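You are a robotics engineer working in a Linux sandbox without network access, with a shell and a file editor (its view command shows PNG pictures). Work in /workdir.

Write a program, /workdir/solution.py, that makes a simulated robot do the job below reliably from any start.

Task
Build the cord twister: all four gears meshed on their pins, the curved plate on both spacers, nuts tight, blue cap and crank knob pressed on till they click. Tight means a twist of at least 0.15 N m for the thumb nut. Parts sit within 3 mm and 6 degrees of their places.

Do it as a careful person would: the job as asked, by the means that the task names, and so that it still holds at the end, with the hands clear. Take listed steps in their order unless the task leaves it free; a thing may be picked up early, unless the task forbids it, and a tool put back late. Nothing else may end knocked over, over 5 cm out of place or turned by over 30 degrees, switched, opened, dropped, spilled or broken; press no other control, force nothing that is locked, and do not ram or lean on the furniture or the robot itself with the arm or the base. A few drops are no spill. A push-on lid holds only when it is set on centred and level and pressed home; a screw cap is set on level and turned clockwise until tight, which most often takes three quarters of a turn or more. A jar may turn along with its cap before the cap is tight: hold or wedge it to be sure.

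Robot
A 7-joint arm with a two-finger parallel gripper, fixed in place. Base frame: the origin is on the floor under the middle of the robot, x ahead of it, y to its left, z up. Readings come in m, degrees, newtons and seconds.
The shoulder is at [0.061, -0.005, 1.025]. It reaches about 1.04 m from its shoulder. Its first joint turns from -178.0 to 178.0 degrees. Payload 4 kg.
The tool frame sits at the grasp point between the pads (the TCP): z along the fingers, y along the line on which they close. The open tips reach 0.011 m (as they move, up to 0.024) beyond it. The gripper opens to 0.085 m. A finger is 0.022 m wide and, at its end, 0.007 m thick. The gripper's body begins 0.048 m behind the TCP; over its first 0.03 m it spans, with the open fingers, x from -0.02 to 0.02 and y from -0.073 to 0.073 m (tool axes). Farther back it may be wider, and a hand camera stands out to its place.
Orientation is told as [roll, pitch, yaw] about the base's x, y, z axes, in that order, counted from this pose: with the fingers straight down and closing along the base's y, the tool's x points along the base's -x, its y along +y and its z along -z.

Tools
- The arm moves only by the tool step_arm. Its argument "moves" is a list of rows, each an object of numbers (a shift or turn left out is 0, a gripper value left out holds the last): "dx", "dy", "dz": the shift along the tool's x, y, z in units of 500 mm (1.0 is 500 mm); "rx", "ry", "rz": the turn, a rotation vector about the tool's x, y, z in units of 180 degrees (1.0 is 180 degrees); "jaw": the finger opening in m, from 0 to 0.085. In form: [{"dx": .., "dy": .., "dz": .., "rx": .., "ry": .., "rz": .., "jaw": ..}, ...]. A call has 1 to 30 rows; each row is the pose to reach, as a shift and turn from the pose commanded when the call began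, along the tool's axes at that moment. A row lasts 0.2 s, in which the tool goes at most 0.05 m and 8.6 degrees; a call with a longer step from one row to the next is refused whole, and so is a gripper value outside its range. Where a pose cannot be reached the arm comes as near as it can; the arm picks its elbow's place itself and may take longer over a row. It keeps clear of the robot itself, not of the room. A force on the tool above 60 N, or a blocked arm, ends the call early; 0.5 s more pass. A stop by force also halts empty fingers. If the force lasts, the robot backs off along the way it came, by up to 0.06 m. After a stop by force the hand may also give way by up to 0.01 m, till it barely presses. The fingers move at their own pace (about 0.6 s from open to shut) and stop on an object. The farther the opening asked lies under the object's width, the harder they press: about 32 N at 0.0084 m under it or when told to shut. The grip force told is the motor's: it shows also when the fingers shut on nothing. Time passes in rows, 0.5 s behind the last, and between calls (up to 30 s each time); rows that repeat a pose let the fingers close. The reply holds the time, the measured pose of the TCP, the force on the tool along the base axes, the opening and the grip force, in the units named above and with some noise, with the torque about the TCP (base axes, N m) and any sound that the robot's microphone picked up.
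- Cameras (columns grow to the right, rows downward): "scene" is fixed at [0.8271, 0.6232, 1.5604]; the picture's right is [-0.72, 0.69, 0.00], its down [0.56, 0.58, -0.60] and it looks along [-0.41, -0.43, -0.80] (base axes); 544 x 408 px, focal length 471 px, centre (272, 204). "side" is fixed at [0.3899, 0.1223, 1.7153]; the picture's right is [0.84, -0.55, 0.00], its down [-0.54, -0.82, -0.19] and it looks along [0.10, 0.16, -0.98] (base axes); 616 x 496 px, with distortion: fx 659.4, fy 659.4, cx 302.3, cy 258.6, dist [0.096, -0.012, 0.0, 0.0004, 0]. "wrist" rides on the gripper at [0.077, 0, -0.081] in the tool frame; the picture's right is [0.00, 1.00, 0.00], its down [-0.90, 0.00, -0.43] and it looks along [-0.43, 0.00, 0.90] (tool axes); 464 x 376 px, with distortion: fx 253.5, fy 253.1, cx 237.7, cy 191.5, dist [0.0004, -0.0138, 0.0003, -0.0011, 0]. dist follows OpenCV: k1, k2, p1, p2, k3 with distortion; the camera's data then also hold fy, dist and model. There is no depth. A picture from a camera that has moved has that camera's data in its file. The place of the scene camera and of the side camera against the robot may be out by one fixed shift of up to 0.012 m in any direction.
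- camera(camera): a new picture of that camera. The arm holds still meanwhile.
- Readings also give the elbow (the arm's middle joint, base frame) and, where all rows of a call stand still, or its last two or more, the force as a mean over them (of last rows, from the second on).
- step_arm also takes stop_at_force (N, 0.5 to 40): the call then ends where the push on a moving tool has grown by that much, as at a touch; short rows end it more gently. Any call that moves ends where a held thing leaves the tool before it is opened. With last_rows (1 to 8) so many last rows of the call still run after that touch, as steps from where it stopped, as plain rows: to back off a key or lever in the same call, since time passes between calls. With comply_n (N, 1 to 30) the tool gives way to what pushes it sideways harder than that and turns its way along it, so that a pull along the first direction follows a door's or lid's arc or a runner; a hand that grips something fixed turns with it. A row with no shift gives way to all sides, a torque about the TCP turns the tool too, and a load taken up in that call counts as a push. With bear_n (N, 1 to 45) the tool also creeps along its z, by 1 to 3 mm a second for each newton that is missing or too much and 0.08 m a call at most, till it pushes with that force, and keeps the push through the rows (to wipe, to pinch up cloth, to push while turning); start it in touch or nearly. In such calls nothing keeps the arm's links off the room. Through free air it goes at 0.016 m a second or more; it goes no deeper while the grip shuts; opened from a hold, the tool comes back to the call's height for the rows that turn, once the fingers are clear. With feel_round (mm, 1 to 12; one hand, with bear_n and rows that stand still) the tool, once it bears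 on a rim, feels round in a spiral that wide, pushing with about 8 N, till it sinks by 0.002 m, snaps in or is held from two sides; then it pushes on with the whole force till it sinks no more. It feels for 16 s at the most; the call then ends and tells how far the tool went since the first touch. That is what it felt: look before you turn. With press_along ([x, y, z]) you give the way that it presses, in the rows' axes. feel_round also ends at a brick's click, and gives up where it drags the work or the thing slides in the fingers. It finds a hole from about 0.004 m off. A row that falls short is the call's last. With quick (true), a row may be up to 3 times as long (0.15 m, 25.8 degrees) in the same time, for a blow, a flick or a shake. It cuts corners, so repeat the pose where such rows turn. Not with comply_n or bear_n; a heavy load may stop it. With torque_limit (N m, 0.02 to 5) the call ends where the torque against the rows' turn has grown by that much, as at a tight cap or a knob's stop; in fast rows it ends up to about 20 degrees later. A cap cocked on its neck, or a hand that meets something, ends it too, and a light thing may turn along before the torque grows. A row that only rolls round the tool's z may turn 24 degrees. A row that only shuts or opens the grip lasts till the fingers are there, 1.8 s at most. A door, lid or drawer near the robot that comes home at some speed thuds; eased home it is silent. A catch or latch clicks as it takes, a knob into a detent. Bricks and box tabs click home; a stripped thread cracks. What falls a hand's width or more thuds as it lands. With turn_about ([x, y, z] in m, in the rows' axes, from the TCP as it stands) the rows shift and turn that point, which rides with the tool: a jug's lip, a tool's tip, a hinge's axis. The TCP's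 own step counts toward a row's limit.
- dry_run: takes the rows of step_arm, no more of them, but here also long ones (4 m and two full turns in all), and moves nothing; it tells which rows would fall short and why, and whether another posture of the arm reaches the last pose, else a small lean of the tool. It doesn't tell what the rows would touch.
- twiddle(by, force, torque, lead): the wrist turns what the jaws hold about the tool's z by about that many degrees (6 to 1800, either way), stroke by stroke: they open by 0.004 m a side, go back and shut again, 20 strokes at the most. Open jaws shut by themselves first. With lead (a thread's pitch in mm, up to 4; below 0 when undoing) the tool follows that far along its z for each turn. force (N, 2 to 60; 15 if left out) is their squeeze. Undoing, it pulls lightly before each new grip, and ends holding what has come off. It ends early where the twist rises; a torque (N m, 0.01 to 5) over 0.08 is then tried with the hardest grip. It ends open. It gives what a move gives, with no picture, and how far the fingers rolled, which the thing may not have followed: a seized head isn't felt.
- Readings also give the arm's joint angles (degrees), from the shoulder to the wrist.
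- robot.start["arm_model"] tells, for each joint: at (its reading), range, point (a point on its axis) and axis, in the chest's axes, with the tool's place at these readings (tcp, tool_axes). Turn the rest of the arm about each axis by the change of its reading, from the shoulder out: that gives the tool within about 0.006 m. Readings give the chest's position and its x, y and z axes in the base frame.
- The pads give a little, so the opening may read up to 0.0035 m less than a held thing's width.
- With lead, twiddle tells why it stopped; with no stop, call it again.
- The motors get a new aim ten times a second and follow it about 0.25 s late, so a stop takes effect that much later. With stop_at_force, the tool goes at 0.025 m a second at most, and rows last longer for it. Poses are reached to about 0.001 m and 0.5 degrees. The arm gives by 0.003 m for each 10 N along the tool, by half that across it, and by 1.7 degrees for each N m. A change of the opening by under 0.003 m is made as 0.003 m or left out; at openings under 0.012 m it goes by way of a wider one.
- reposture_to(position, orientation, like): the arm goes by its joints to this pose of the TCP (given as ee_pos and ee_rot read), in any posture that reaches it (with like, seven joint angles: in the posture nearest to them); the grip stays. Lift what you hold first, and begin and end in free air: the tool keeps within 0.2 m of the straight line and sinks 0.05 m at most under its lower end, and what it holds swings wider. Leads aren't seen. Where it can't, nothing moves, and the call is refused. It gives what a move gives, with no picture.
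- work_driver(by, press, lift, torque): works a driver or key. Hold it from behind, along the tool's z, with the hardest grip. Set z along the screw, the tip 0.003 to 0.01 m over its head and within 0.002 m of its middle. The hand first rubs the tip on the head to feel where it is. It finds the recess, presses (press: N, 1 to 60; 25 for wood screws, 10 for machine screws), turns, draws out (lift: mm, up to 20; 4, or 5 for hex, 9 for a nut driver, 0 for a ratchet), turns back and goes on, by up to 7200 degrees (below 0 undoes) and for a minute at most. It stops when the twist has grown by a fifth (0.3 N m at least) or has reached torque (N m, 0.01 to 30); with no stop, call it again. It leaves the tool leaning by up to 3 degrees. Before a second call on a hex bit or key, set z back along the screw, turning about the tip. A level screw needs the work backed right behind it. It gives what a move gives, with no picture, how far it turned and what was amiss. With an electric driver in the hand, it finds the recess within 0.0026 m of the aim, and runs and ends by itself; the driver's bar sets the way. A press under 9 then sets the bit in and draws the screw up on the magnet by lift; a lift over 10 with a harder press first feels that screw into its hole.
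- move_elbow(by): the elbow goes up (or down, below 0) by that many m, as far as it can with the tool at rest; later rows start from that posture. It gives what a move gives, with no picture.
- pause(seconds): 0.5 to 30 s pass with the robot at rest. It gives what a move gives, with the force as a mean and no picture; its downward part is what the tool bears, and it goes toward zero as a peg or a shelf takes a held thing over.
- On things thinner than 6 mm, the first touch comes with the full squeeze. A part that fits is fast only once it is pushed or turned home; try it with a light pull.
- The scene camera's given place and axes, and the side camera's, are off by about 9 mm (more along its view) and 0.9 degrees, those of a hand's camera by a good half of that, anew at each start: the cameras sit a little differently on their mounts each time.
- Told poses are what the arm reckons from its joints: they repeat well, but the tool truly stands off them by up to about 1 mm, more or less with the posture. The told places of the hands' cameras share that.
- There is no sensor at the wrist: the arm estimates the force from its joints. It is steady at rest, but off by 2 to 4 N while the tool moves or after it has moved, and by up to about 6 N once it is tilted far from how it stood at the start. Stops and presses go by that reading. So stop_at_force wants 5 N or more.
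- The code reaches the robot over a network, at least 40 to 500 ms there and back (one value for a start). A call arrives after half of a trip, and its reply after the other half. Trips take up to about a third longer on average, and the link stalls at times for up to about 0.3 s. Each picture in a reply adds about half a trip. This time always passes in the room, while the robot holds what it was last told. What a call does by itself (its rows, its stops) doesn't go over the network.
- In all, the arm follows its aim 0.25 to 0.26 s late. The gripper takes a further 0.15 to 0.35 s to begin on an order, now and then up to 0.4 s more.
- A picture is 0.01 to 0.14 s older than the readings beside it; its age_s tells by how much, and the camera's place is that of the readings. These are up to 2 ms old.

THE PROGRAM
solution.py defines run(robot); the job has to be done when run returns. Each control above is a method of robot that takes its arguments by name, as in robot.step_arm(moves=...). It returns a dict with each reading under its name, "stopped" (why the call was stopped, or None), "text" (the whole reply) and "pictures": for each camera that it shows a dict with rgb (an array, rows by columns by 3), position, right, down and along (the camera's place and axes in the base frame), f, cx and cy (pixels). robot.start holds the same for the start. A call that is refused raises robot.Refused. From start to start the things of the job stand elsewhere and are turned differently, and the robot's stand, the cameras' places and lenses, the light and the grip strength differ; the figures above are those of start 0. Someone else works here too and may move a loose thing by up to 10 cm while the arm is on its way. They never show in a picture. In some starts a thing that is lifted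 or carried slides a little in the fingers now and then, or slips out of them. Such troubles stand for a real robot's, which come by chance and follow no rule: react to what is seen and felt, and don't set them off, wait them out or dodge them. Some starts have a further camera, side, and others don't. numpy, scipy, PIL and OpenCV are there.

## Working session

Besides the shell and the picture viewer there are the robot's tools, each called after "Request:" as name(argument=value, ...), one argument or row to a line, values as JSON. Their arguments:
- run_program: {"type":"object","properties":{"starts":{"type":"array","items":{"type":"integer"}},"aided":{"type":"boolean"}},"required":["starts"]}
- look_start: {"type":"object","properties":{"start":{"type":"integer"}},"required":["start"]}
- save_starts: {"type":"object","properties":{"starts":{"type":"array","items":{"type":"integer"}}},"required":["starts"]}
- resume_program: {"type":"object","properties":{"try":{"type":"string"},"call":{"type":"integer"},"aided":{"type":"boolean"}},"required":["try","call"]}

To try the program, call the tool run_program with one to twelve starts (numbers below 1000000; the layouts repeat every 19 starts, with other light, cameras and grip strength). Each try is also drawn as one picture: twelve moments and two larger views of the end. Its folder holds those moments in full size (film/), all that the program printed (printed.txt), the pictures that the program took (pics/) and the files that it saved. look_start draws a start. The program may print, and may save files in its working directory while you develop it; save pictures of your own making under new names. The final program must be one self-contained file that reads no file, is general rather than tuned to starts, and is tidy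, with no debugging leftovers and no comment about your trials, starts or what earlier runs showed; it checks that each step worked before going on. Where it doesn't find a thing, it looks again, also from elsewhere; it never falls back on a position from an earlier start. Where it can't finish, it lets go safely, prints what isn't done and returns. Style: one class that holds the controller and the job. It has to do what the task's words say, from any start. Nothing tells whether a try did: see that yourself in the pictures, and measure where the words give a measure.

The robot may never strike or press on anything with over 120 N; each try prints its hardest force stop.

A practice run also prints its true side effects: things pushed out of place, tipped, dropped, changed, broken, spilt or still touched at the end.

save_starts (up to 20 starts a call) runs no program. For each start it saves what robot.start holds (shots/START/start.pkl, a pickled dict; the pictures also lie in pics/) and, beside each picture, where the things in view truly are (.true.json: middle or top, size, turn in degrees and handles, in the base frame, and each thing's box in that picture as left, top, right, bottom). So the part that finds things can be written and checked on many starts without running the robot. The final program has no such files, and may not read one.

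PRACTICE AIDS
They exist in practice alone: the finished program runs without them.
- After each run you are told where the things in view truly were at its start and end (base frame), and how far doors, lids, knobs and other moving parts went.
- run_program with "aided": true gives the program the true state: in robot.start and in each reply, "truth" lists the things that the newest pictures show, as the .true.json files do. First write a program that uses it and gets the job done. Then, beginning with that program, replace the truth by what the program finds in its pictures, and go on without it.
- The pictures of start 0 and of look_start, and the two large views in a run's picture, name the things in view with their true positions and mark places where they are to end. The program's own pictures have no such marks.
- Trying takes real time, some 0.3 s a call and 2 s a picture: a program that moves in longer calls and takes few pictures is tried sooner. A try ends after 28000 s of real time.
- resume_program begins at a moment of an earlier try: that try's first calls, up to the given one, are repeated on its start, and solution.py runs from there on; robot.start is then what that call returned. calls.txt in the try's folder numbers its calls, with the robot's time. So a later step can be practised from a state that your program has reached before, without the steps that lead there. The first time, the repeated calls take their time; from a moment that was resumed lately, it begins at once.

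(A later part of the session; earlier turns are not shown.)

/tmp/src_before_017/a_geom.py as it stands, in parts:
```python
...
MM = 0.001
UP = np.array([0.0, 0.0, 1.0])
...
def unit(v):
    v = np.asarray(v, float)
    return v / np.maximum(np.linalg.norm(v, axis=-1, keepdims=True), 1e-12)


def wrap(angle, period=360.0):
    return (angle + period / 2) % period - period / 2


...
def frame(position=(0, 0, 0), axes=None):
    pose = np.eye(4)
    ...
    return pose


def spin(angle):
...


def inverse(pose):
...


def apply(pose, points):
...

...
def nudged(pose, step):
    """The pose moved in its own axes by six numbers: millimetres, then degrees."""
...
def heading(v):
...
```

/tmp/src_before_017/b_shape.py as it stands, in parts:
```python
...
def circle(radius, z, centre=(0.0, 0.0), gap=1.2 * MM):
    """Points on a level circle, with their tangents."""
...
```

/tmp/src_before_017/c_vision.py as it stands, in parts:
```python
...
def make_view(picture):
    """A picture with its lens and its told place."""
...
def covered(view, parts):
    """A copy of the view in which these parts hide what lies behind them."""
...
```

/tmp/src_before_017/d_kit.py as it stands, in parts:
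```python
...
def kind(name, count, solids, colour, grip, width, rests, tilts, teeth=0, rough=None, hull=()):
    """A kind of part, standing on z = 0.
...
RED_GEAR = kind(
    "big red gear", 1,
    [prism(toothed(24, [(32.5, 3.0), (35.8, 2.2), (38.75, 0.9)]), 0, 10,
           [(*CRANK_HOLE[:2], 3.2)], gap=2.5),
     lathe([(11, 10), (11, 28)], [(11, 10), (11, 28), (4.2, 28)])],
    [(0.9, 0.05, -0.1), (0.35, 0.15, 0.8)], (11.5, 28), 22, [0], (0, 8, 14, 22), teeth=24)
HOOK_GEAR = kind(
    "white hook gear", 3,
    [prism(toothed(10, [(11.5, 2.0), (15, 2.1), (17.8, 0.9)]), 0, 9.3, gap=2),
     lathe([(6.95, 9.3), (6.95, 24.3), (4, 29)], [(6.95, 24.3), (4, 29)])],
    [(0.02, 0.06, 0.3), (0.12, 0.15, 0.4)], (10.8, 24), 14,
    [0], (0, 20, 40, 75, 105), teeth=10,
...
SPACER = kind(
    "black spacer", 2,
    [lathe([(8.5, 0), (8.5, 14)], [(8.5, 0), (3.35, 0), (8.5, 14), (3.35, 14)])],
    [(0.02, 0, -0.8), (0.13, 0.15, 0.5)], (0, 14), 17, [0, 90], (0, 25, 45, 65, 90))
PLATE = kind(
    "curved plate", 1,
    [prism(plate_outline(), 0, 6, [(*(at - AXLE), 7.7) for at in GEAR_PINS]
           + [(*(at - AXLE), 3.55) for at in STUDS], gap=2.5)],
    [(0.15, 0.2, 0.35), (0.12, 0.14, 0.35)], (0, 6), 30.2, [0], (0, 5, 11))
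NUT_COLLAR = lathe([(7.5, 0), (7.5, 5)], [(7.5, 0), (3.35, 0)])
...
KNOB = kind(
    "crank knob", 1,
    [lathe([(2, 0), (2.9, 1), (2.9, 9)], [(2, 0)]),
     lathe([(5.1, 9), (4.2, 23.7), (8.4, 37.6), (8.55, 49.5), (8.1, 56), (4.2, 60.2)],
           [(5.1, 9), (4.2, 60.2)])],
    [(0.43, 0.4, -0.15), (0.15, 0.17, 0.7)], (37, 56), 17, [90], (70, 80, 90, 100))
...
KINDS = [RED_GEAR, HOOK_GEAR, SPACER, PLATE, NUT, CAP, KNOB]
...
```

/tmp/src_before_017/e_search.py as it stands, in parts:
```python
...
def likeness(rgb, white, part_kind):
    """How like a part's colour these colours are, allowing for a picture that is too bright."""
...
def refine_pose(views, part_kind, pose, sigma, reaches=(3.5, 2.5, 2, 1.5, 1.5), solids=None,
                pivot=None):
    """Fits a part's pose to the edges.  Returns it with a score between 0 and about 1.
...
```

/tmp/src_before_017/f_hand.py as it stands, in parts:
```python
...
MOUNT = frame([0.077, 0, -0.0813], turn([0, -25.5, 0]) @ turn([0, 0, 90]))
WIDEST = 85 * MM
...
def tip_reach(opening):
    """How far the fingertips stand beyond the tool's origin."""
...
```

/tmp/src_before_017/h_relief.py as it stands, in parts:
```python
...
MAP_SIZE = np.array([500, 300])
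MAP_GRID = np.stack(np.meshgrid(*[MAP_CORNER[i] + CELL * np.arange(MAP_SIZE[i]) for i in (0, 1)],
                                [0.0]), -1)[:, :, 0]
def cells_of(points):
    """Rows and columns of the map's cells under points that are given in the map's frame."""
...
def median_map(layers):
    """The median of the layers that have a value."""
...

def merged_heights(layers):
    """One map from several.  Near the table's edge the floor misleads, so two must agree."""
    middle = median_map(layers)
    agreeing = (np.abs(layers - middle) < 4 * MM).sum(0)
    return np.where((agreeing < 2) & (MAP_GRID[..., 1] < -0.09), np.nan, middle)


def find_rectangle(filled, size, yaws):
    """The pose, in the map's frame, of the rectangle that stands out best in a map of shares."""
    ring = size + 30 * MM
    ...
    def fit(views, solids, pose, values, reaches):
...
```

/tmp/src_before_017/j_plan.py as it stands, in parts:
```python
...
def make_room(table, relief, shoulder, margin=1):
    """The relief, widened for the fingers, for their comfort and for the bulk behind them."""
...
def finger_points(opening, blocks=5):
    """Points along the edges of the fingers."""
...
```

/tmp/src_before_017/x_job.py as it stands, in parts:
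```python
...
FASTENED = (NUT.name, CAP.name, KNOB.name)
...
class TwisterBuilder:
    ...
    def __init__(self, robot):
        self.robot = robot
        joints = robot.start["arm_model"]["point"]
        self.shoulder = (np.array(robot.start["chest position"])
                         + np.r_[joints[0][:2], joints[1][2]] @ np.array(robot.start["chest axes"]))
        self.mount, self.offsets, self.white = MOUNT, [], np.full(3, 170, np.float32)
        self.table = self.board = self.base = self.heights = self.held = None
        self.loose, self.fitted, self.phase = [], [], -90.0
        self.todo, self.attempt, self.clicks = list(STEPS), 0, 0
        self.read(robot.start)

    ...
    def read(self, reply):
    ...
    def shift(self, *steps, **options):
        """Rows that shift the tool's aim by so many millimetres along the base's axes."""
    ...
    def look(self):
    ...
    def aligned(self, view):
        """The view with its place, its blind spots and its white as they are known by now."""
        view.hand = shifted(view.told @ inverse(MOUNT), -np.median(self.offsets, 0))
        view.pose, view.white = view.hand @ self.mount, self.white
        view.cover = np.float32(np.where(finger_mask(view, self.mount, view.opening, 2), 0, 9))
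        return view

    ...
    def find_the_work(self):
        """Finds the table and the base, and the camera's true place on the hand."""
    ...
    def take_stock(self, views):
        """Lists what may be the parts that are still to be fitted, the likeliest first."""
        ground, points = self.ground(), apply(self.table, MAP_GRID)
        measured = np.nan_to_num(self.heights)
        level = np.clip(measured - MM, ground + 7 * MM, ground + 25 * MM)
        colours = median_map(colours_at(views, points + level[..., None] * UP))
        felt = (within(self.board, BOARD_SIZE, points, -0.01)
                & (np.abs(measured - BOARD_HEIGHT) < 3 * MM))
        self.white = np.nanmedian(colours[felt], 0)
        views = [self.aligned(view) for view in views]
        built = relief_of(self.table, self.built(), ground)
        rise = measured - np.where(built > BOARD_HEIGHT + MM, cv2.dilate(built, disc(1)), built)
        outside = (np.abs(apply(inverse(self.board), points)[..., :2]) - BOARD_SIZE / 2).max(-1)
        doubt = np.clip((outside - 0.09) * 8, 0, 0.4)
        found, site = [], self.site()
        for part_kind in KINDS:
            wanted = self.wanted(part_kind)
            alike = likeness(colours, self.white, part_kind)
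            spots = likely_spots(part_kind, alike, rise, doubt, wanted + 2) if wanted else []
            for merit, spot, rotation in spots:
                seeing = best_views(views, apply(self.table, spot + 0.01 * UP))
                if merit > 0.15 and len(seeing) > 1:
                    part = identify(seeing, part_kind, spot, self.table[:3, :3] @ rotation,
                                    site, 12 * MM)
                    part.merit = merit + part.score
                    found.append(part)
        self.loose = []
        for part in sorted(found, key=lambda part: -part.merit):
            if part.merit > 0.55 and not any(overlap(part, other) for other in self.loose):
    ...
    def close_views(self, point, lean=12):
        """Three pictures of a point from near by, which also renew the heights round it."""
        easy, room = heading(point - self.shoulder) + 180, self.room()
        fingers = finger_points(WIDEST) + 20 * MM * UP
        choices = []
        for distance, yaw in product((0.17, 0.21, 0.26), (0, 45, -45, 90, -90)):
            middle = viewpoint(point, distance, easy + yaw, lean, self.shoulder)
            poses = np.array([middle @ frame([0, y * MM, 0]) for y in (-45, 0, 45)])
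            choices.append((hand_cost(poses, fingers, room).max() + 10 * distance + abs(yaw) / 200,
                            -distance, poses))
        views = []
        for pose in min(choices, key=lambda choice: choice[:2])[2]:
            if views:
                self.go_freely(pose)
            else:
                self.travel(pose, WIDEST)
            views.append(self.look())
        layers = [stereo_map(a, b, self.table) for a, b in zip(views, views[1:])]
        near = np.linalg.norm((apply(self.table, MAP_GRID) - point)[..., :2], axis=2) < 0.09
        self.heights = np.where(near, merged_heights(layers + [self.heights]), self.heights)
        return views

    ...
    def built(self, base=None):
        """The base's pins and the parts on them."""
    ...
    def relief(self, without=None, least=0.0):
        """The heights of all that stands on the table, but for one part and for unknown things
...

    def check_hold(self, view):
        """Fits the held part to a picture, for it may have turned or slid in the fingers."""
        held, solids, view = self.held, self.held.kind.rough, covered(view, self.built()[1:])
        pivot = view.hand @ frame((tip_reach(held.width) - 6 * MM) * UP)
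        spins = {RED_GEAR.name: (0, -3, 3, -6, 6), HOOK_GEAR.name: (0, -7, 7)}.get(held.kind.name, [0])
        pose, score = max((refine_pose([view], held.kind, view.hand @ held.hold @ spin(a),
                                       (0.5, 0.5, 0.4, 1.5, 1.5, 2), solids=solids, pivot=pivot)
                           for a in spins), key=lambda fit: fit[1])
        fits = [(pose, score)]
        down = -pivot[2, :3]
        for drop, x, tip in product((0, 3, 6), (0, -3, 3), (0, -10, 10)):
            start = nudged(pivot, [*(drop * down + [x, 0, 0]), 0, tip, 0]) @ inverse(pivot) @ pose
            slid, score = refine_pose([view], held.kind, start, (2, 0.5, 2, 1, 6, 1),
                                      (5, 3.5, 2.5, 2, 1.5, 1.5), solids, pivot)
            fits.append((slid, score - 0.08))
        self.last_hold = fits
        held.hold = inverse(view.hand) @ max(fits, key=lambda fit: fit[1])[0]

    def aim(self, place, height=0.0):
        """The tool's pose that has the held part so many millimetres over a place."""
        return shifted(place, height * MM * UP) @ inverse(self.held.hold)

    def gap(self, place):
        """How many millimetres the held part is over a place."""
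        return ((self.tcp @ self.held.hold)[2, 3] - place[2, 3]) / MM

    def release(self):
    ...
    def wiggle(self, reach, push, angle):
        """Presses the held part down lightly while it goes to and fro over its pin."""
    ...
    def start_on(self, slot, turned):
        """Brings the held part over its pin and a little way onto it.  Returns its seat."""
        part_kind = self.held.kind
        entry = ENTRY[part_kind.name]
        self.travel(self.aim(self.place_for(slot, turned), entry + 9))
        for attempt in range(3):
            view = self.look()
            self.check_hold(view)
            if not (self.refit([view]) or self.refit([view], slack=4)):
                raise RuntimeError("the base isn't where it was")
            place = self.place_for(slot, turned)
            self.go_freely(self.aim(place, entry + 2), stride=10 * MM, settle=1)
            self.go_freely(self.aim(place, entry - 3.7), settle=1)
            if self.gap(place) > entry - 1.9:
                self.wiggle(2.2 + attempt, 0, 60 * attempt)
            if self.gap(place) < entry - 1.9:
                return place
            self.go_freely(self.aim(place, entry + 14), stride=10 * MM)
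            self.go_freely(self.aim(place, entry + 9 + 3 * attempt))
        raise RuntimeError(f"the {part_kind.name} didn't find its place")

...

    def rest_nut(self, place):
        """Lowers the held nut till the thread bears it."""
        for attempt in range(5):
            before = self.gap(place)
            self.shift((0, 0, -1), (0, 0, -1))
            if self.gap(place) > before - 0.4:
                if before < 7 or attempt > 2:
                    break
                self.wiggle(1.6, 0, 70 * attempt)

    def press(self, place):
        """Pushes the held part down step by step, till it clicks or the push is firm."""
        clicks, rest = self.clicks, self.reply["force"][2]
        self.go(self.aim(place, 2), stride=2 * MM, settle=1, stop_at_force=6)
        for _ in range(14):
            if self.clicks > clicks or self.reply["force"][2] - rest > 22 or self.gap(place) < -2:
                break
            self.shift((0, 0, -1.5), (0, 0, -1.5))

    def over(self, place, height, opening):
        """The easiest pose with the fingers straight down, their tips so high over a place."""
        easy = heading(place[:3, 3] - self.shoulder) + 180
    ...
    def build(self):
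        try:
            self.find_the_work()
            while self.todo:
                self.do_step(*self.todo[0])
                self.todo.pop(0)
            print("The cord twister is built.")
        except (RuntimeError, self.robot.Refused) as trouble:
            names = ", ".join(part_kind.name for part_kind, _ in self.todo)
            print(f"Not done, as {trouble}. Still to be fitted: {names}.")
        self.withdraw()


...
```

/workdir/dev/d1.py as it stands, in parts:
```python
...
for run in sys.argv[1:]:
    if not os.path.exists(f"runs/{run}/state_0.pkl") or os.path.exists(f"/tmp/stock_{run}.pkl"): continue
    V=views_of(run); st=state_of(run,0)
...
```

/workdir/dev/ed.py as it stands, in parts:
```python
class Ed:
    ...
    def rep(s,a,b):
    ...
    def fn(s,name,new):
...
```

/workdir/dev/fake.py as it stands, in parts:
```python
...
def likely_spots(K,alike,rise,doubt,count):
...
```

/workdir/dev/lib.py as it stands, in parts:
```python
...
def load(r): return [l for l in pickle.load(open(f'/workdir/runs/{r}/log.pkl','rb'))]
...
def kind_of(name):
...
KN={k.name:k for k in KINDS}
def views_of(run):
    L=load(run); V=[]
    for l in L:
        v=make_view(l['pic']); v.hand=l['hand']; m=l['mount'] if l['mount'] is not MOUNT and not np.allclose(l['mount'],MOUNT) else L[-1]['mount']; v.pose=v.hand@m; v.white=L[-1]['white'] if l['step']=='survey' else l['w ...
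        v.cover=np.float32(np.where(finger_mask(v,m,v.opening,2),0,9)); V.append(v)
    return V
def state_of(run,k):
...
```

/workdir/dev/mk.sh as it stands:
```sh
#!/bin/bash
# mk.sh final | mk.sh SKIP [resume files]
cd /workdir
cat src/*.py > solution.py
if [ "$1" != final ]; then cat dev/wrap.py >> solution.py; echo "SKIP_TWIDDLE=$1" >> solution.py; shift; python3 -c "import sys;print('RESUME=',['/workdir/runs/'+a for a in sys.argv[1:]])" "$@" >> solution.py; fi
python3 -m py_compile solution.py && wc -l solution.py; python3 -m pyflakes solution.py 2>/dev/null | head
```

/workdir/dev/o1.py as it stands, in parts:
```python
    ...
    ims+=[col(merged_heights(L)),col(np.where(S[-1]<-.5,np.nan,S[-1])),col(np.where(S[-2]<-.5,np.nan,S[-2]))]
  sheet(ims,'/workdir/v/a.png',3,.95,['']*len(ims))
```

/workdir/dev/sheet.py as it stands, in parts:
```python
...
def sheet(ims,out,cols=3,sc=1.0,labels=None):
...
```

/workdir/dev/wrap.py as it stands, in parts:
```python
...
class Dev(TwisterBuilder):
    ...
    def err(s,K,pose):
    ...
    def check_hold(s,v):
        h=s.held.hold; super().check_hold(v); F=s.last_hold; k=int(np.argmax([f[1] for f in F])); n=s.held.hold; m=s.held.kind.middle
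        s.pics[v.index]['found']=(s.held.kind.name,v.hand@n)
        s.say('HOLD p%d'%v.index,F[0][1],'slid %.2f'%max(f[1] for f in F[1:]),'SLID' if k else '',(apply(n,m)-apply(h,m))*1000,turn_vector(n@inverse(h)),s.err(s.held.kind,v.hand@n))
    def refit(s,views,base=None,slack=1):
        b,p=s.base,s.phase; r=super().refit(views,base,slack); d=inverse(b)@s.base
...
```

```bash
cd /workdir; cat dev/ed.py; cat dev/fake.py; cat src/g_board.py
```

```text
class Ed:
    def __init__(s,name): s.p='/workdir/'+name; s.s=open(s.p).read()
    def rep(s,a,b):
        assert s.s.count(a)==1,(s.s.count(a),a[:80]); s.s=s.s.replace(a,b); return s
    def fn(s,name,new):
        import re
        m=re.search(r'^( *)def %s\('%name,s.s,re.M); assert m,name; ind=m[1]
        e=re.search(r'\n\n+(?= {0,%d}\S)'%len(ind),s.s[m.start():]); end=m.start()+e.start() if e else len(s.s.rstrip('\n'))
        s.s=s.s[:m.start()]+new.strip('\n')+s.s[end:]; return s
    def __enter__(s): return s
    def __exit__(s,t,*a):
        if not t: open(s.p,'w').write(s.s)
import sys,os,pickle
os.chdir('/workdir'); exec(open('dev/lib.py').read())
n=int(sys.argv[1]); FAULT=float(sys.argv[2]) if len(sys.argv)>2 else 0; d=mapped(n); L=load(SURVEYS[n]); rng=np.random.default_rng(n)
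PARTS=[(r[0],r[6]) for r in pickle.load(open(f'dev/det_{n}.pkl','rb')) if np.linalg.norm(r[3])<15]
START=pickle.load(open(f'shots/{n}/start.pkl','rb')); START['pictures']={k:v for k,v in START['pictures'].items()}
exec(compile(open('solution.py').read(),'solution.py','exec')); os.makedirs('/tmp/f_start%d'%n,exist_ok=True); os.chdir('/tmp/f_start%d'%n)
class Fake:
    class Refused(Exception): pass
    def __init__(s):
        s.start=START; s.T=frame(START['ee_pos'],Rotation.from_euler('xyz',START['ee_rot'],degrees=True).as_matrix()@TOOL_DOWN); s.w=.085; s.t=0
    def rep(s,text='',stopped=None):
        s.t+=.7
        return dict(t=s.t,ee_pos=s.T[:3,3].tolist(),ee_rot=Rotation.from_matrix(s.T[:3,:3]@TOOL_DOWN).as_euler('xyz',degrees=True).tolist(),force=[0,0,0],grip_width=s.w,text=text,stopped=stopped,**{'joint angles':postures(s.T[None],SH)[1][0].tolist()})
    def step_arm(s,moves,**k):
        assert 0<len(moves)<=30; T0=s.T; import json; json.dumps([moves,k])
        for m in moves:
            P=T0@frame([m[a]*.5 for a in('dx','dy','dz')],turn([m[a]*180 for a in('rx','ry','rz')])); e=inverse(s.T)@P
            assert np.linalg.norm(e[:3,3])<=.05 and np.linalg.norm(turn_vector(e))<=8.6,e
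            s.T=P; s.t+=.2
            if 'jaw' in m:
                s.w=m['jaw']; f=sys._getframe()
                while f and f.f_code.co_name!='pick': f=f.f_back
                if s.w==0 and f: s.w=f.f_locals['move'].width
        return s.rep('heard: snap' if rng.random()<.15 else '','bump' if rng.random()<FAULT and s.t>60 else None)
    def reposture_to(s,position,orientation,like):
        s.T=frame(position,Rotation.from_euler('xyz',orientation,degrees=True).as_matrix()@TOOL_DOWN); s.t+=4; return s.rep()
    def twiddle(s,**k): s.w=.038; return s.rep('stopped: the twist at the wrist rose to the torque asked for' if rng.random()<.4 else '')
    def pause(s,**k): return s.rep()
    def camera(s,camera):
        C=s.T@MOUNT; p=dict(L[3]['pic']); p.update(position=C[:3,3],right=C[:3,0],down=C[:3,1],along=C[:3,2]); return dict(pictures={camera:p})
spot_board=lambda v,sh:(d.table.copy(),.9); stereo_points=lambda *a:np.zeros((2000,3)); table_level=lambda p:d.table[2,3]
stereo_map=lambda a,b,t:d.H if sys._getframe(2).f_code.co_name!='close_views' and sys._getframe(1).f_code.co_name!='close_views' else d.H*np.nan
calibrate=lambda *a:(MOUNT,d.base,.6); find_board=lambda *a:d.board
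_fe=fit_edges
def fit_edges(layout,values,sigma,reaches=(),prior=None):
    _fe(layout,values,sigma,(2,)); return np.array(values,float),np.full(len(layout(np.array(values,float))),.7)
refine_pose=lambda views,k,pose,*a,**kw:(pose,.7)
search_poses=lambda v,k,poses,sp:[(1,shifted(poses[0],-.003*UP))]
fit_part=lambda views,k,pose,*a,**kw:(pose,.7)
def likely_spots(K,alike,rise,doubt,count):
    return [(.6,apply(inverse(d.table)@p,K.middle)*[1,1,0],np.eye(3)) for nm,p in PARTS if nm==K.name][-(count-2):]
def identify(views,K,spot,rot,site,slack):
    table=site.table
    f=sys._getframe(1)
    if f.f_code.co_name=='locate': return Record(kind=K,pose=f.f_locals['part'].pose,score=.8)
    return Record(kind=K,pose=min((p for nm,p in PARTS if nm==K.name),key=lambda p:np.linalg.norm(apply(p,K.middle)-apply(table,spot))),score=.8)
t=time.time(); run(Fake()); print('real',time.time()-t)


# ---------------------------------------------------------------- finding the board

def box_mean(image, size, cell):
    return cv2.blur(image, tuple(2 * int(round(s / cell / 2)) + 1 for s in size))


def spot_board(view, shoulder):
    """Where a picture shows a grey board with a brown base on it: its pose and a score."""
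    cell = 8 * MM
    span = np.arange(-1.15, 1.15, cell)
    grid = np.stack(np.meshgrid(span, span, [0.0]), -1)[:, :, 0]
    within_reach = np.abs(np.linalg.norm(grid, axis=2) - 0.6) < 0.3
    ring = BOARD_SIZE + 50 * MM
    share = BOARD_SIZE.prod() / ring.prod()
    soft = cv2.GaussianBlur(view.rgb, (0, 0), 1.0)
    redness, yellowness, lightness = np.moveaxis(tints(soft, 140.0), -1, 0)
    grey = (np.abs(redness + 0.02) < 0.13) & (np.abs(yellowness + 0.03) < 0.16) & (lightness > -0.8)
    brown = (redness > 0.08) & (yellowness > -0.03) & (yellowness < redness + 0.1)
    clues = np.dstack([grey, brown]).astype(np.float32)
    best = (None, 0.0)
    for drop in np.arange(0.12, 0.43, 0.05):
        middle = shoulder - drop * UP
        plan = sample(clues, project(view, middle + grid), cv2.BORDER_CONSTANT)
        for yaw in range(0, 180, 4):
            spots = grid @ turn([0, 0, yaw]).T
            grey, brown = np.moveaxis(sample(plan, (spots[..., :2] - span[0]) / cell), -1, 0)
            on = box_mean(grey, BOARD_SIZE, cell)
            round_it = (box_mean(grey, ring, cell) - share * on) / (1 - share)
            score = (on - round_it + 0.3 * box_mean(brown - grey, (0.1, 0.1), cell)) * within_reach
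            at = np.unravel_index(score.argmax(), score.shape)
            if score[at] > best[1]:
                outward = yaw + 180 * (spots[at] @ direction(yaw + 90) < 0)
                best = frame(middle + spots[at] - BOARD_HEIGHT * UP, turn([0, 0, outward])), score[at]
    return best
```

```bash
cd /workdir; export OMP_NUM_THREADS=1; python3 - <<'E'
exec(open('/workdir/dev/ed.py').read())
with Ed('src/h_relief.py') as e:
    e.fn('merged_heights','''
def merged_heights(layers):
    """One map from several.  Near the table's edge the floor misleads, so two must agree; behind
    the board things overhang, so the highest counts."""
    middle, highest = median_map(layers), np.fmax.reduce(layers)
    agreeing = (np.abs(layers - middle) < 4 * MM).sum(0)
    middle = np.where((highest > 60 * MM) & (MAP_GRID[..., 1] > 0.125), highest, middle)
    return np.where((agreeing < 2) & (MAP_GRID[..., 1] < -0.09), np.nan, middle)
''')
    e.s+='''

def felt_colours(colours, felt):
    """The felt's colour in each column of the map, as the light may be uneven."""
    felt = felt & np.isfinite(colours[..., 0])
    weights = ndimage.gaussian_filter1d(np.float32(felt.sum(0)), 20)
    sums = ndimage.gaussian_filter1d(np.where(felt[..., None], colours, 0).sum(0), 20, axis=0)
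    known = np.flatnonzero(weights >= 0.05 * weights.max())
    nearest = known[np.abs(np.arange(len(weights))[:, None] - known).argmin(1)]
    return np.float32((sums[nearest] + 170e-6) / (weights[nearest, None] + 1e-6))
'''
with Ed('src/d_kit.py') as e:
    e.rep("[(0.02, 0.06, 0.3), (0.12, 0.15, 0.4)]","[(0.03, 0.08, 0.28), (0.12, 0.15, 0.45)]")
    e.rep("[(0.15, 0.2, 0.35), (0.12, 0.14, 0.35)]","[(0.17, 0.22, 0.3), (0.12, 0.14, 0.4)]")
with Ed('src/x_job.py') as e:
    e.rep('''        self.mount, self.offsets, self.white = MOUNT, [], np.full(3, 170, np.float32)
        self.table = self.board = self.base = self.heights = self.held = None
''','''        self.mount, self.offsets, self.table = MOUNT, [], frame()
        self.white = np.full((MAP_SIZE[0], 3), 170, np.float32)
        self.board = self.base = self.heights = self.held = None
''')
    e.rep('''        view.pose, view.white = view.hand @ self.mount, self.white
''','''        view.pose = view.hand @ self.mount
        view.white = self.white[cells_of(apply(inverse(self.table) @ view.pose, 0.2 * UP))[1]]
''')
    e.rep("        self.white = np.nanmedian(colours[felt], 0)\n","        self.white = felt_colours(colours, felt)\n")
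    e.rep('''        """Lists what may be the parts that are still to be fitted, the likeliest first."""''',
          '''        """Lists what may be the parts that are still to be fitted, the likeliest first.  Later
        attempts care less for colour."""''')
    e.rep("            alike = likeness(colours, self.white, part_kind)\n","            alike = likeness(colours, self.white, part_kind) ** (3 / (3 + self.attempt))\n")
    e.rep('''        easy, room = heading(point - self.shoulder) + 180, self.room()
        fingers = finger_points(WIDEST) + 20 * MM * UP
''','''        easy = heading(point - self.shoulder) + 180
        room = make_room(self.table, self.relief(), self.shoulder, 5)
        fingers = finger_points(WIDEST) + 15 * MM * UP
''')
    e.rep('''            poses = np.array([middle @ frame([0, y * MM, 0]) for y in (-45, 0, 45)])
''','''            poses = np.array([middle @ frame([0, y * MM, 0]) for y in range(-45, 46, 15)])
''')
    e.rep("                            -distance, poses))","                            -distance, poses[::3]))")
    e.fn('check_hold','''
    def check_hold(self, view):
        """Fits the held part to a picture, for it may have turned or slid in the fingers.  One
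        picture tells little along its line of sight, so slides are tried one way at a time.
        Returns how far the part is from where it was thought to be."""
        held, solids, view = self.held, self.held.kind.rough, covered(view, self.built()[1:])
        pivot = view.hand @ frame((tip_reach(held.width) - 6 * MM) * UP)
        spins = {RED_GEAR.name: (0, -3, 3, -6, 6), HOOK_GEAR.name: (0, -7, 7)}.get(held.kind.name, [0])
        pose, score = max((refine_pose([view], held.kind, view.hand @ held.hold @ spin(a),
                                       (0.5, 0.5, 0.3, 1.5, 1.5, 2), solids=solids, pivot=pivot)
                           for a in spins), key=lambda fit: fit[1])
        fits, middle = [(pose, score)], held.kind.middle
        across = pivot[:3, 1]
        level = unit(np.cross(UP, across))
        pivot = frame(pivot[:3, 3], np.c_[level, across, np.cross(level, across)])
        slides = ([((x, 0, 0), (2, 0.5, 0.2)) for x in (-3, 0, 3)]
                  + [((0, 0, drop), (0.2, 0.5, 2)) for drop in (3, 6)])
        for (slide, sigma), tip in product(slides, (0, -10, 10)):
            start = nudged(pivot, [*slide, 0, tip, 0]) @ inverse(pivot) @ pose
            slid, score = refine_pose([view], held.kind, start, (*sigma, 1, 6, 1),
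                                      (5, 3.5, 2.5, 2, 1.5, 1.5), solids, pivot)
            fits.append((slid, score - 0.06 - 9 * np.linalg.norm(apply(slid - pose, middle))))
        self.last_hold = fits
        before, held.hold = held.hold, inverse(view.hand) @ max(fits, key=lambda fit: fit[1])[0]
        return np.linalg.norm(apply(held.hold - before, middle))
''')
    e.rep('''            view = self.look()
            self.check_hold(view)
''','''            view = self.look()
            if self.check_hold(view) > 2.5 * MM and part_kind.name in FASTENED and self.attempt < 2:
                raise RuntimeError(f"the {part_kind.name} slid in the fingers")
''')
    e.fn('rest_nut','''
    def rest_nut(self, place):
        """Lowers the held nut till the thread bears it, and not the stud's tip."""
        wiggles = 0
        for _ in range(6):
            before = self.gap(place)
            self.shift((0, 0, -1), (0, 0, -1))
            if self.gap(place) > before - 0.4:
                if before < 6 + wiggles:
                    break
                self.wiggle(2, 0, 70 * wiggles)
                wiggles += 1
''')
    e.rep('''            self.shift((0, 0, -1.5), (0, 0, -1.5))
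''','''            self.shift((0, 0, -1.5), (0, 0, -1.5))
        if self.clicks == clicks and self.gap(place) > 4.5:
            raise RuntimeError(f"the {self.held.kind.name} didn't go on")
''')
    e.rep('''            self.find_the_work()
            while''','''            self.keep_trying(self.find_the_work, lambda: None, "the work wasn't found")
            while''') if 0 else None
with Ed('dev/wrap.py') as e:
    e.rep("h=s.held.hold; super().check_hold(v);","h=s.held.hold; r=super().check_hold(v);")
    e.rep("s.err(s.held.kind,v.hand@n))\n","s.err(s.held.kind,v.hand@n)); return r\n")
with Ed('dev/lib.py') as e:
    e.rep("v.opening=l['w']; v.l=l\n","v.opening=l['w']; v.l=l\n        if v.white.ndim==2: v.white=v.white[cells_of(apply(inverse(tab)@v.pose,.2*UP))[1]]\n")
    e.rep("    L=load(run); V=[]\n    for l in L:\n        v=make_view(l['pic']); v.hand=l['hand']","    L=load(run); V=[]; f=sorted(glob.glob(f'/workdir/runs/{run}/state_*.pkl')); tab=pickle.load(open(f[0],'rb'))['table'] if f else np.eye(4)\n    for l in L:\n        v=make_view(l['pic']); v.hand=l['hand']")
E
for r in runs/016_start*; do echo -n "${r: -3}: "; awk '/STEP blue/{on=1} /STEP crank/{printf " | "} on&&/ gap [0-9-]+\.[0-9] \[/{g=$4; if (g!=last) printf "%s ",g; last=g} on&&/snap|click/{printf "SNAP "} on&&/SEEN/{printf "S%s ", $8}' $r/log.txt; echo; done
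```

```text
190: 3.4 2.4 1.2 1.0 0.9 0.8 SNAP S0.66  | 8.8 9.1 4.9 2.1 1.5 1.1 0.9 0.7 0.5 0.1 SNAP S[-0.4 
191: 5.0 2.1 1.3 1.2 1.1 SNAP S0.64  | 4.9 1.8 1.4 1.0 0.7 0.6 0.7 SNAP S[-0.7 
192: 4.8 3.5 1.8 1.5 1.4 1.3 SNAP S0.65  | 7.9 5.2 1.8 1.4 1.1 1.0 0.8 0.6 0.3 -0.3 SNAP S[-0.4 
194: 4.5 2.1 1.4 1.3 1.2 SNAP S0.66  | 8.3 4.6 2.2 1.3 1.1 1.0 0.4 0.3 0.2 SNAP S[-0.4 
196: 3.8 2.2 1.2 1.1 1.0 0.9 0.8 SNAP S0.65  | 5.3 1.8 1.4 1.0 0.9 0.8 0.7 0.5 SNAP S[-0.5 
197: 3.9 1.7 1.0 0.9 0.8 0.7 0.6 SNAP S0.72  | 5.9 1.8 1.4 1.5 1.4 1.1 0.6 SNAP S[-0.5 
198: 4.2 2.3 1.5 1.4 1.3 1.4 SNAP S0.64  | 7.7 4.8 2.5 1.5 1.1 0.9 0.4 0.1 -0.1 -0.2 SNAP S[-0.7 
199: 
205: 
206: 4.7 0.9 0.4 -0.6 -0.7 -0.8 -0.9 -1.0 SNAP S0.64  | 9.1 5.1 3.0 1.7 1.4 1.2 1.1 1.0 SNAP S[ 
207: 4.9 2.4 1.1 0.5 0.4 0.3 SNAP S0.67  | 5.4 2.2 1.2 0.8 0.6 0.4 0.3 SNAP S[ 
208: 5.2 1.8 1.5 1.4 1.0 SNAP S0.70  | 5.5 2.3 1.5 1.1 1.0 0.8 SNAP S[ 
```

```bash
cd /workdir; export OMP_NUM_THREADS=1; cat > dev/d3.py <<'E'
exec(open('/workdir/dev/lib.py').read())
R={}
for f in sorted(glob.glob('/tmp/stock_*.pkl')):
    d=Record(**pickle.load(open(f,'rb'))); w=felt_colours(d.col,d.felt)
    for K in KINDS:
        S=likely_spots(K,likeness(d.col,w,K)**float(sys.argv[1]),d.rise,d.doubt,K.count+4)
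        for t in d.T:
            if kind_of(t['name']) is not K: continue
            p=apply(inverse(d.table),t['centre']); hit=[(i,s) for i,(s,q,r) in enumerate(S) if np.linalg.norm((q+(r@[0,.0254,0] if K is PLATE else 0)-p)[:2])<.018]
            R.setdefault(K.name,[]).append((*(hit[0] if hit else (9,0)),f[-7:-4]))
for k,v in R.items(): print(k,'low',*['%s:%d/%.2f'%(r,i,s) for i,s,r in sorted(v,key=lambda x:x[1])[:5]],'| rank',*['%s:%d'%(r,i) for i,s,r in v if i>=KN[k].count])
E
python3 dev/d3.py 1 > /tmp/a1 & python3 dev/d3.py 0.5 > /tmp/a2; wait; cat /tmp/a1; echo; cat /tmp/a2; dev/mk.sh 0; python3 dev/fake.py 3; python3 dev/fake.py 8 0.02
```

```text
big red gear low rt3:0/0.32 114:0/0.34 rt5:0/0.35 208:0/0.38 207:0/0.38 | rank
white hook gear low 208:5/0.34 197:3/0.38 196:3/0.39 191:4/0.41 191:2/0.44 | rank rt3:3 115:3 125:3 191:4 196:3 197:3 199:3 207:3 208:5
black spacer low 205:9/0.00 127:5/0.41 124:2/0.41 127:0/0.51 206:1/0.56 | rank 124:2 127:5 205:9
curved plate low 121:0/0.60 205:0/0.62 207:0/0.63 114:0/0.63 127:0/0.64 | rank
thumb nut low 191:1/0.43 rt1:1/0.46 rt5:1/0.49 115:1/0.51 115:0/0.51 | rank
blue hub cap low rt5:0/0.48 127:0/0.55 t12:0/0.59 114:0/0.60 194:0/0.61 | rank
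crank knob low 127:9/0.00 121:0/0.35 197:0/0.37 196:0/0.38 207:0/0.40 | rank 127:9

big red gear low rt3:0/0.44 114:0/0.45 rt5:0/0.46 208:0/0.47 207:0/0.48 | rank
white hook gear low 208:9/0.00 196:4/0.42 197:3/0.43 191:4/0.44 191:2/0.45 | rank rt3:3 115:3 191:4 196:4 197:3 199:3 208:9
black spacer low 205:9/0.00 127:3/0.45 124:1/0.50 rt3:1/0.55 127:0/0.57 | rank 127:3 205:9
curved plate low 121:0/0.58 127:0/0.60 191:0/0.63 125:0/0.63 114:0/0.64 | rank
thumb nut low 191:1/0.50 rt1:1/0.51 121:1/0.56 115:1/0.56 120:1/0.57 | rank
blue hub cap low rt5:0/0.52 206:0/0.60 127:0/0.61 114:0/0.64 t12:0/0.65 | rank
crank knob low 190:0/0.44 121:0/0.44 114:0/0.45 206:0/0.46 127:0/0.48 | rank
2229 solution.py
The cord twister is built.
real 14.902279615402222
white hook gear: the hand was stopped on its way
white hook gear: the hand was stopped on its way
black spacer: the hand was stopped on its way
blue hub cap: the hand was stopped on its way
blue hub cap: the hand was stopped on its way
blue hub cap: the hand was stopped on its way
crank knob: the hand was stopped on its way
crank knob: the hand was stopped on its way
crank knob: the hand was stopped on its way
The cord twister is built.
real 22.90440034866333
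```

```bash
cd /workdir; export OMP_NUM_THREADS=1; cat runs/016_start205/printed.txt | head -5; cat > /tmp/t.py <<'E'
exec(open('/workdir/dev/lib.py').read())
ims=[]
for run,K in (('016_start205',SPACER),('012_start127',KNOB),('016_start208',HOOK_GEAR)):
    d=Record(**pickle.load(open(f'/tmp/stock_{run}.pkl','rb'))); w=felt_colours(d.col,d.felt); al=likeness(d.col,w,K)
    S=likely_spots(K,al,d.rise,d.doubt,K.count+4)
    A=[np.uint8(np.nan_to_num(d.col)),np.uint8(np.dstack([np.nan_to_num(al)*255]*3)),cv2.applyColorMap(np.uint8(np.clip(d.rise/.03,0,1)*255),cv2.COLORMAP_TURBO)[...,::-1].copy()]
    for a in A:
        for i,(s,q,r) in enumerate(S): y,x=cells_of(q); cv2.circle(a,(int(x),int(y)),13,(255,0,255),1); cv2.putText(a,str(i),(int(x)+12,int(y)-6),0,.4,(0,255,0))
        for t in d.T:
            if kind_of(t['name']) is K: y,x=cells_of(apply(inverse(d.table),t['centre'])); cv2.circle(a,(int(x),int(y)),17,(0,255,255),1)
    ims+=[a[40:260,20:480] for a in A]; print([round(float(s[0]),2) for s in S])
sheet(ims,'/workdir/v/a.png',3,1.,['']*9)
E
python3 /tmp/t.py
```

```text
white hook gear: the white hook gear isn't where it was
thumb nut: the thumb nut doesn't sit on its place
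thumb nut: no thumb nut was found that can be taken
thumb nut: no thumb nut was found that can be taken
thumb nut: no thumb nut was found that can be taken
[0.67, 0.47, 0.45, 0.38, 0.37, 0.37]
[0.4, 0.25, 0.23, 0.22, 0.21]
[0.64, 0.56, 0.48, 0.45, 0.37, 0.34, 0.31]
```

View /workdir/v/a.png

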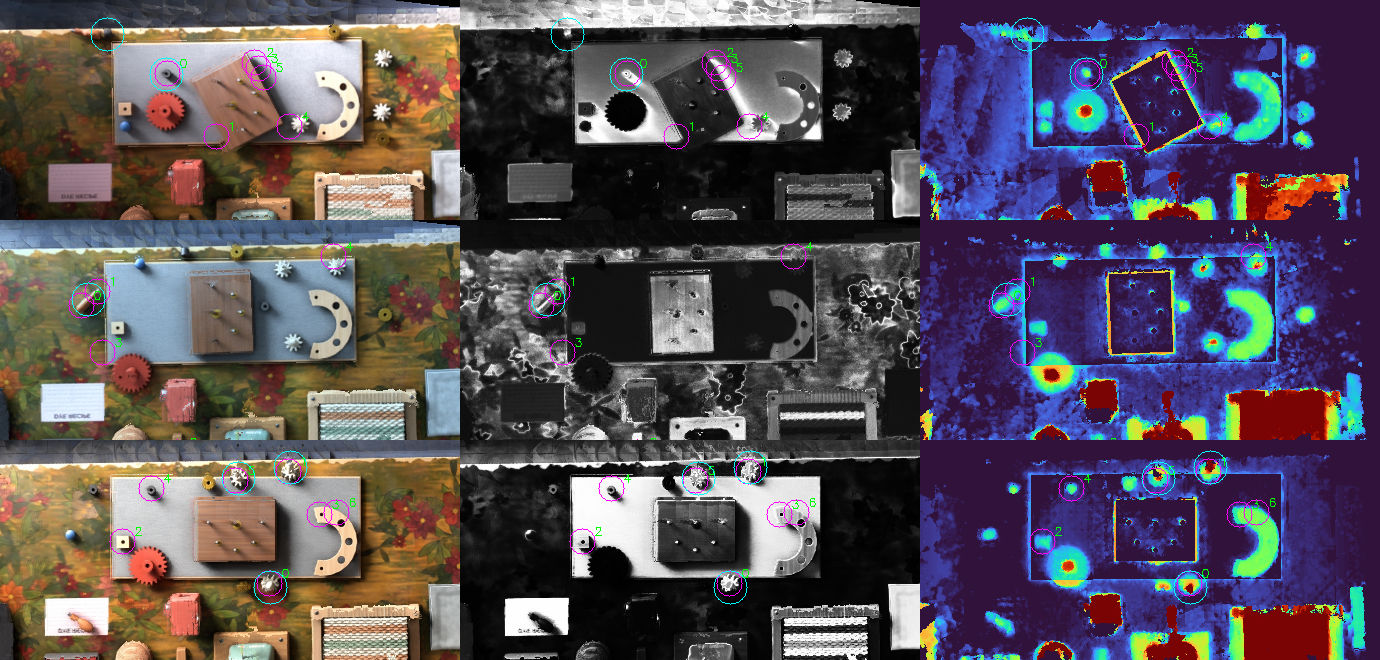

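```bash
cd /workdir; export OMP_NUM_THREADS=1; python3 - <<'E'
exec(open('/workdir/dev/ed.py').read())
with Ed('src/x_job.py') as e:
    e.rep('''            spots = likely_spots(part_kind, alike, rise, doubt, wanted + 2) if wanted else []
            for merit, spot, rotation in spots:
''','''            count = wanted + 3 + self.attempt if wanted else 0
            for merit, spot, rotation in likely_spots(part_kind, alike, rise, doubt, count):
''')
    e.rep('''Later
        attempts care less for colour."""''','''Later
        attempts try more spots and care less for colour."""''')
with Ed('dev/fake.py') as e:
    e.rep("if nm==K.name][-(count-2):]","if nm==K.name][-max(count-3-sys._getframe(1).f_locals['self'].attempt,0):] if count else []")
E
dev/mk.sh 0; python3 dev/fake.py 3; python3 dev/fake.py 8 0.02
```

```text
2229 solution.py
The cord twister is built.
real 13.410237312316895
white hook gear: the hand was stopped on its way
white hook gear: the hand was stopped on its way
black spacer: the hand was stopped on its way
blue hub cap: the hand was stopped on its way
blue hub cap: the hand was stopped on its way
blue hub cap: the hand was stopped on its way
crank knob: the hand was stopped on its way
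crank knob: the hand was stopped on its way
crank knob: the hand was stopped on its way
The cord twister is built.
real 21.230257987976074
```

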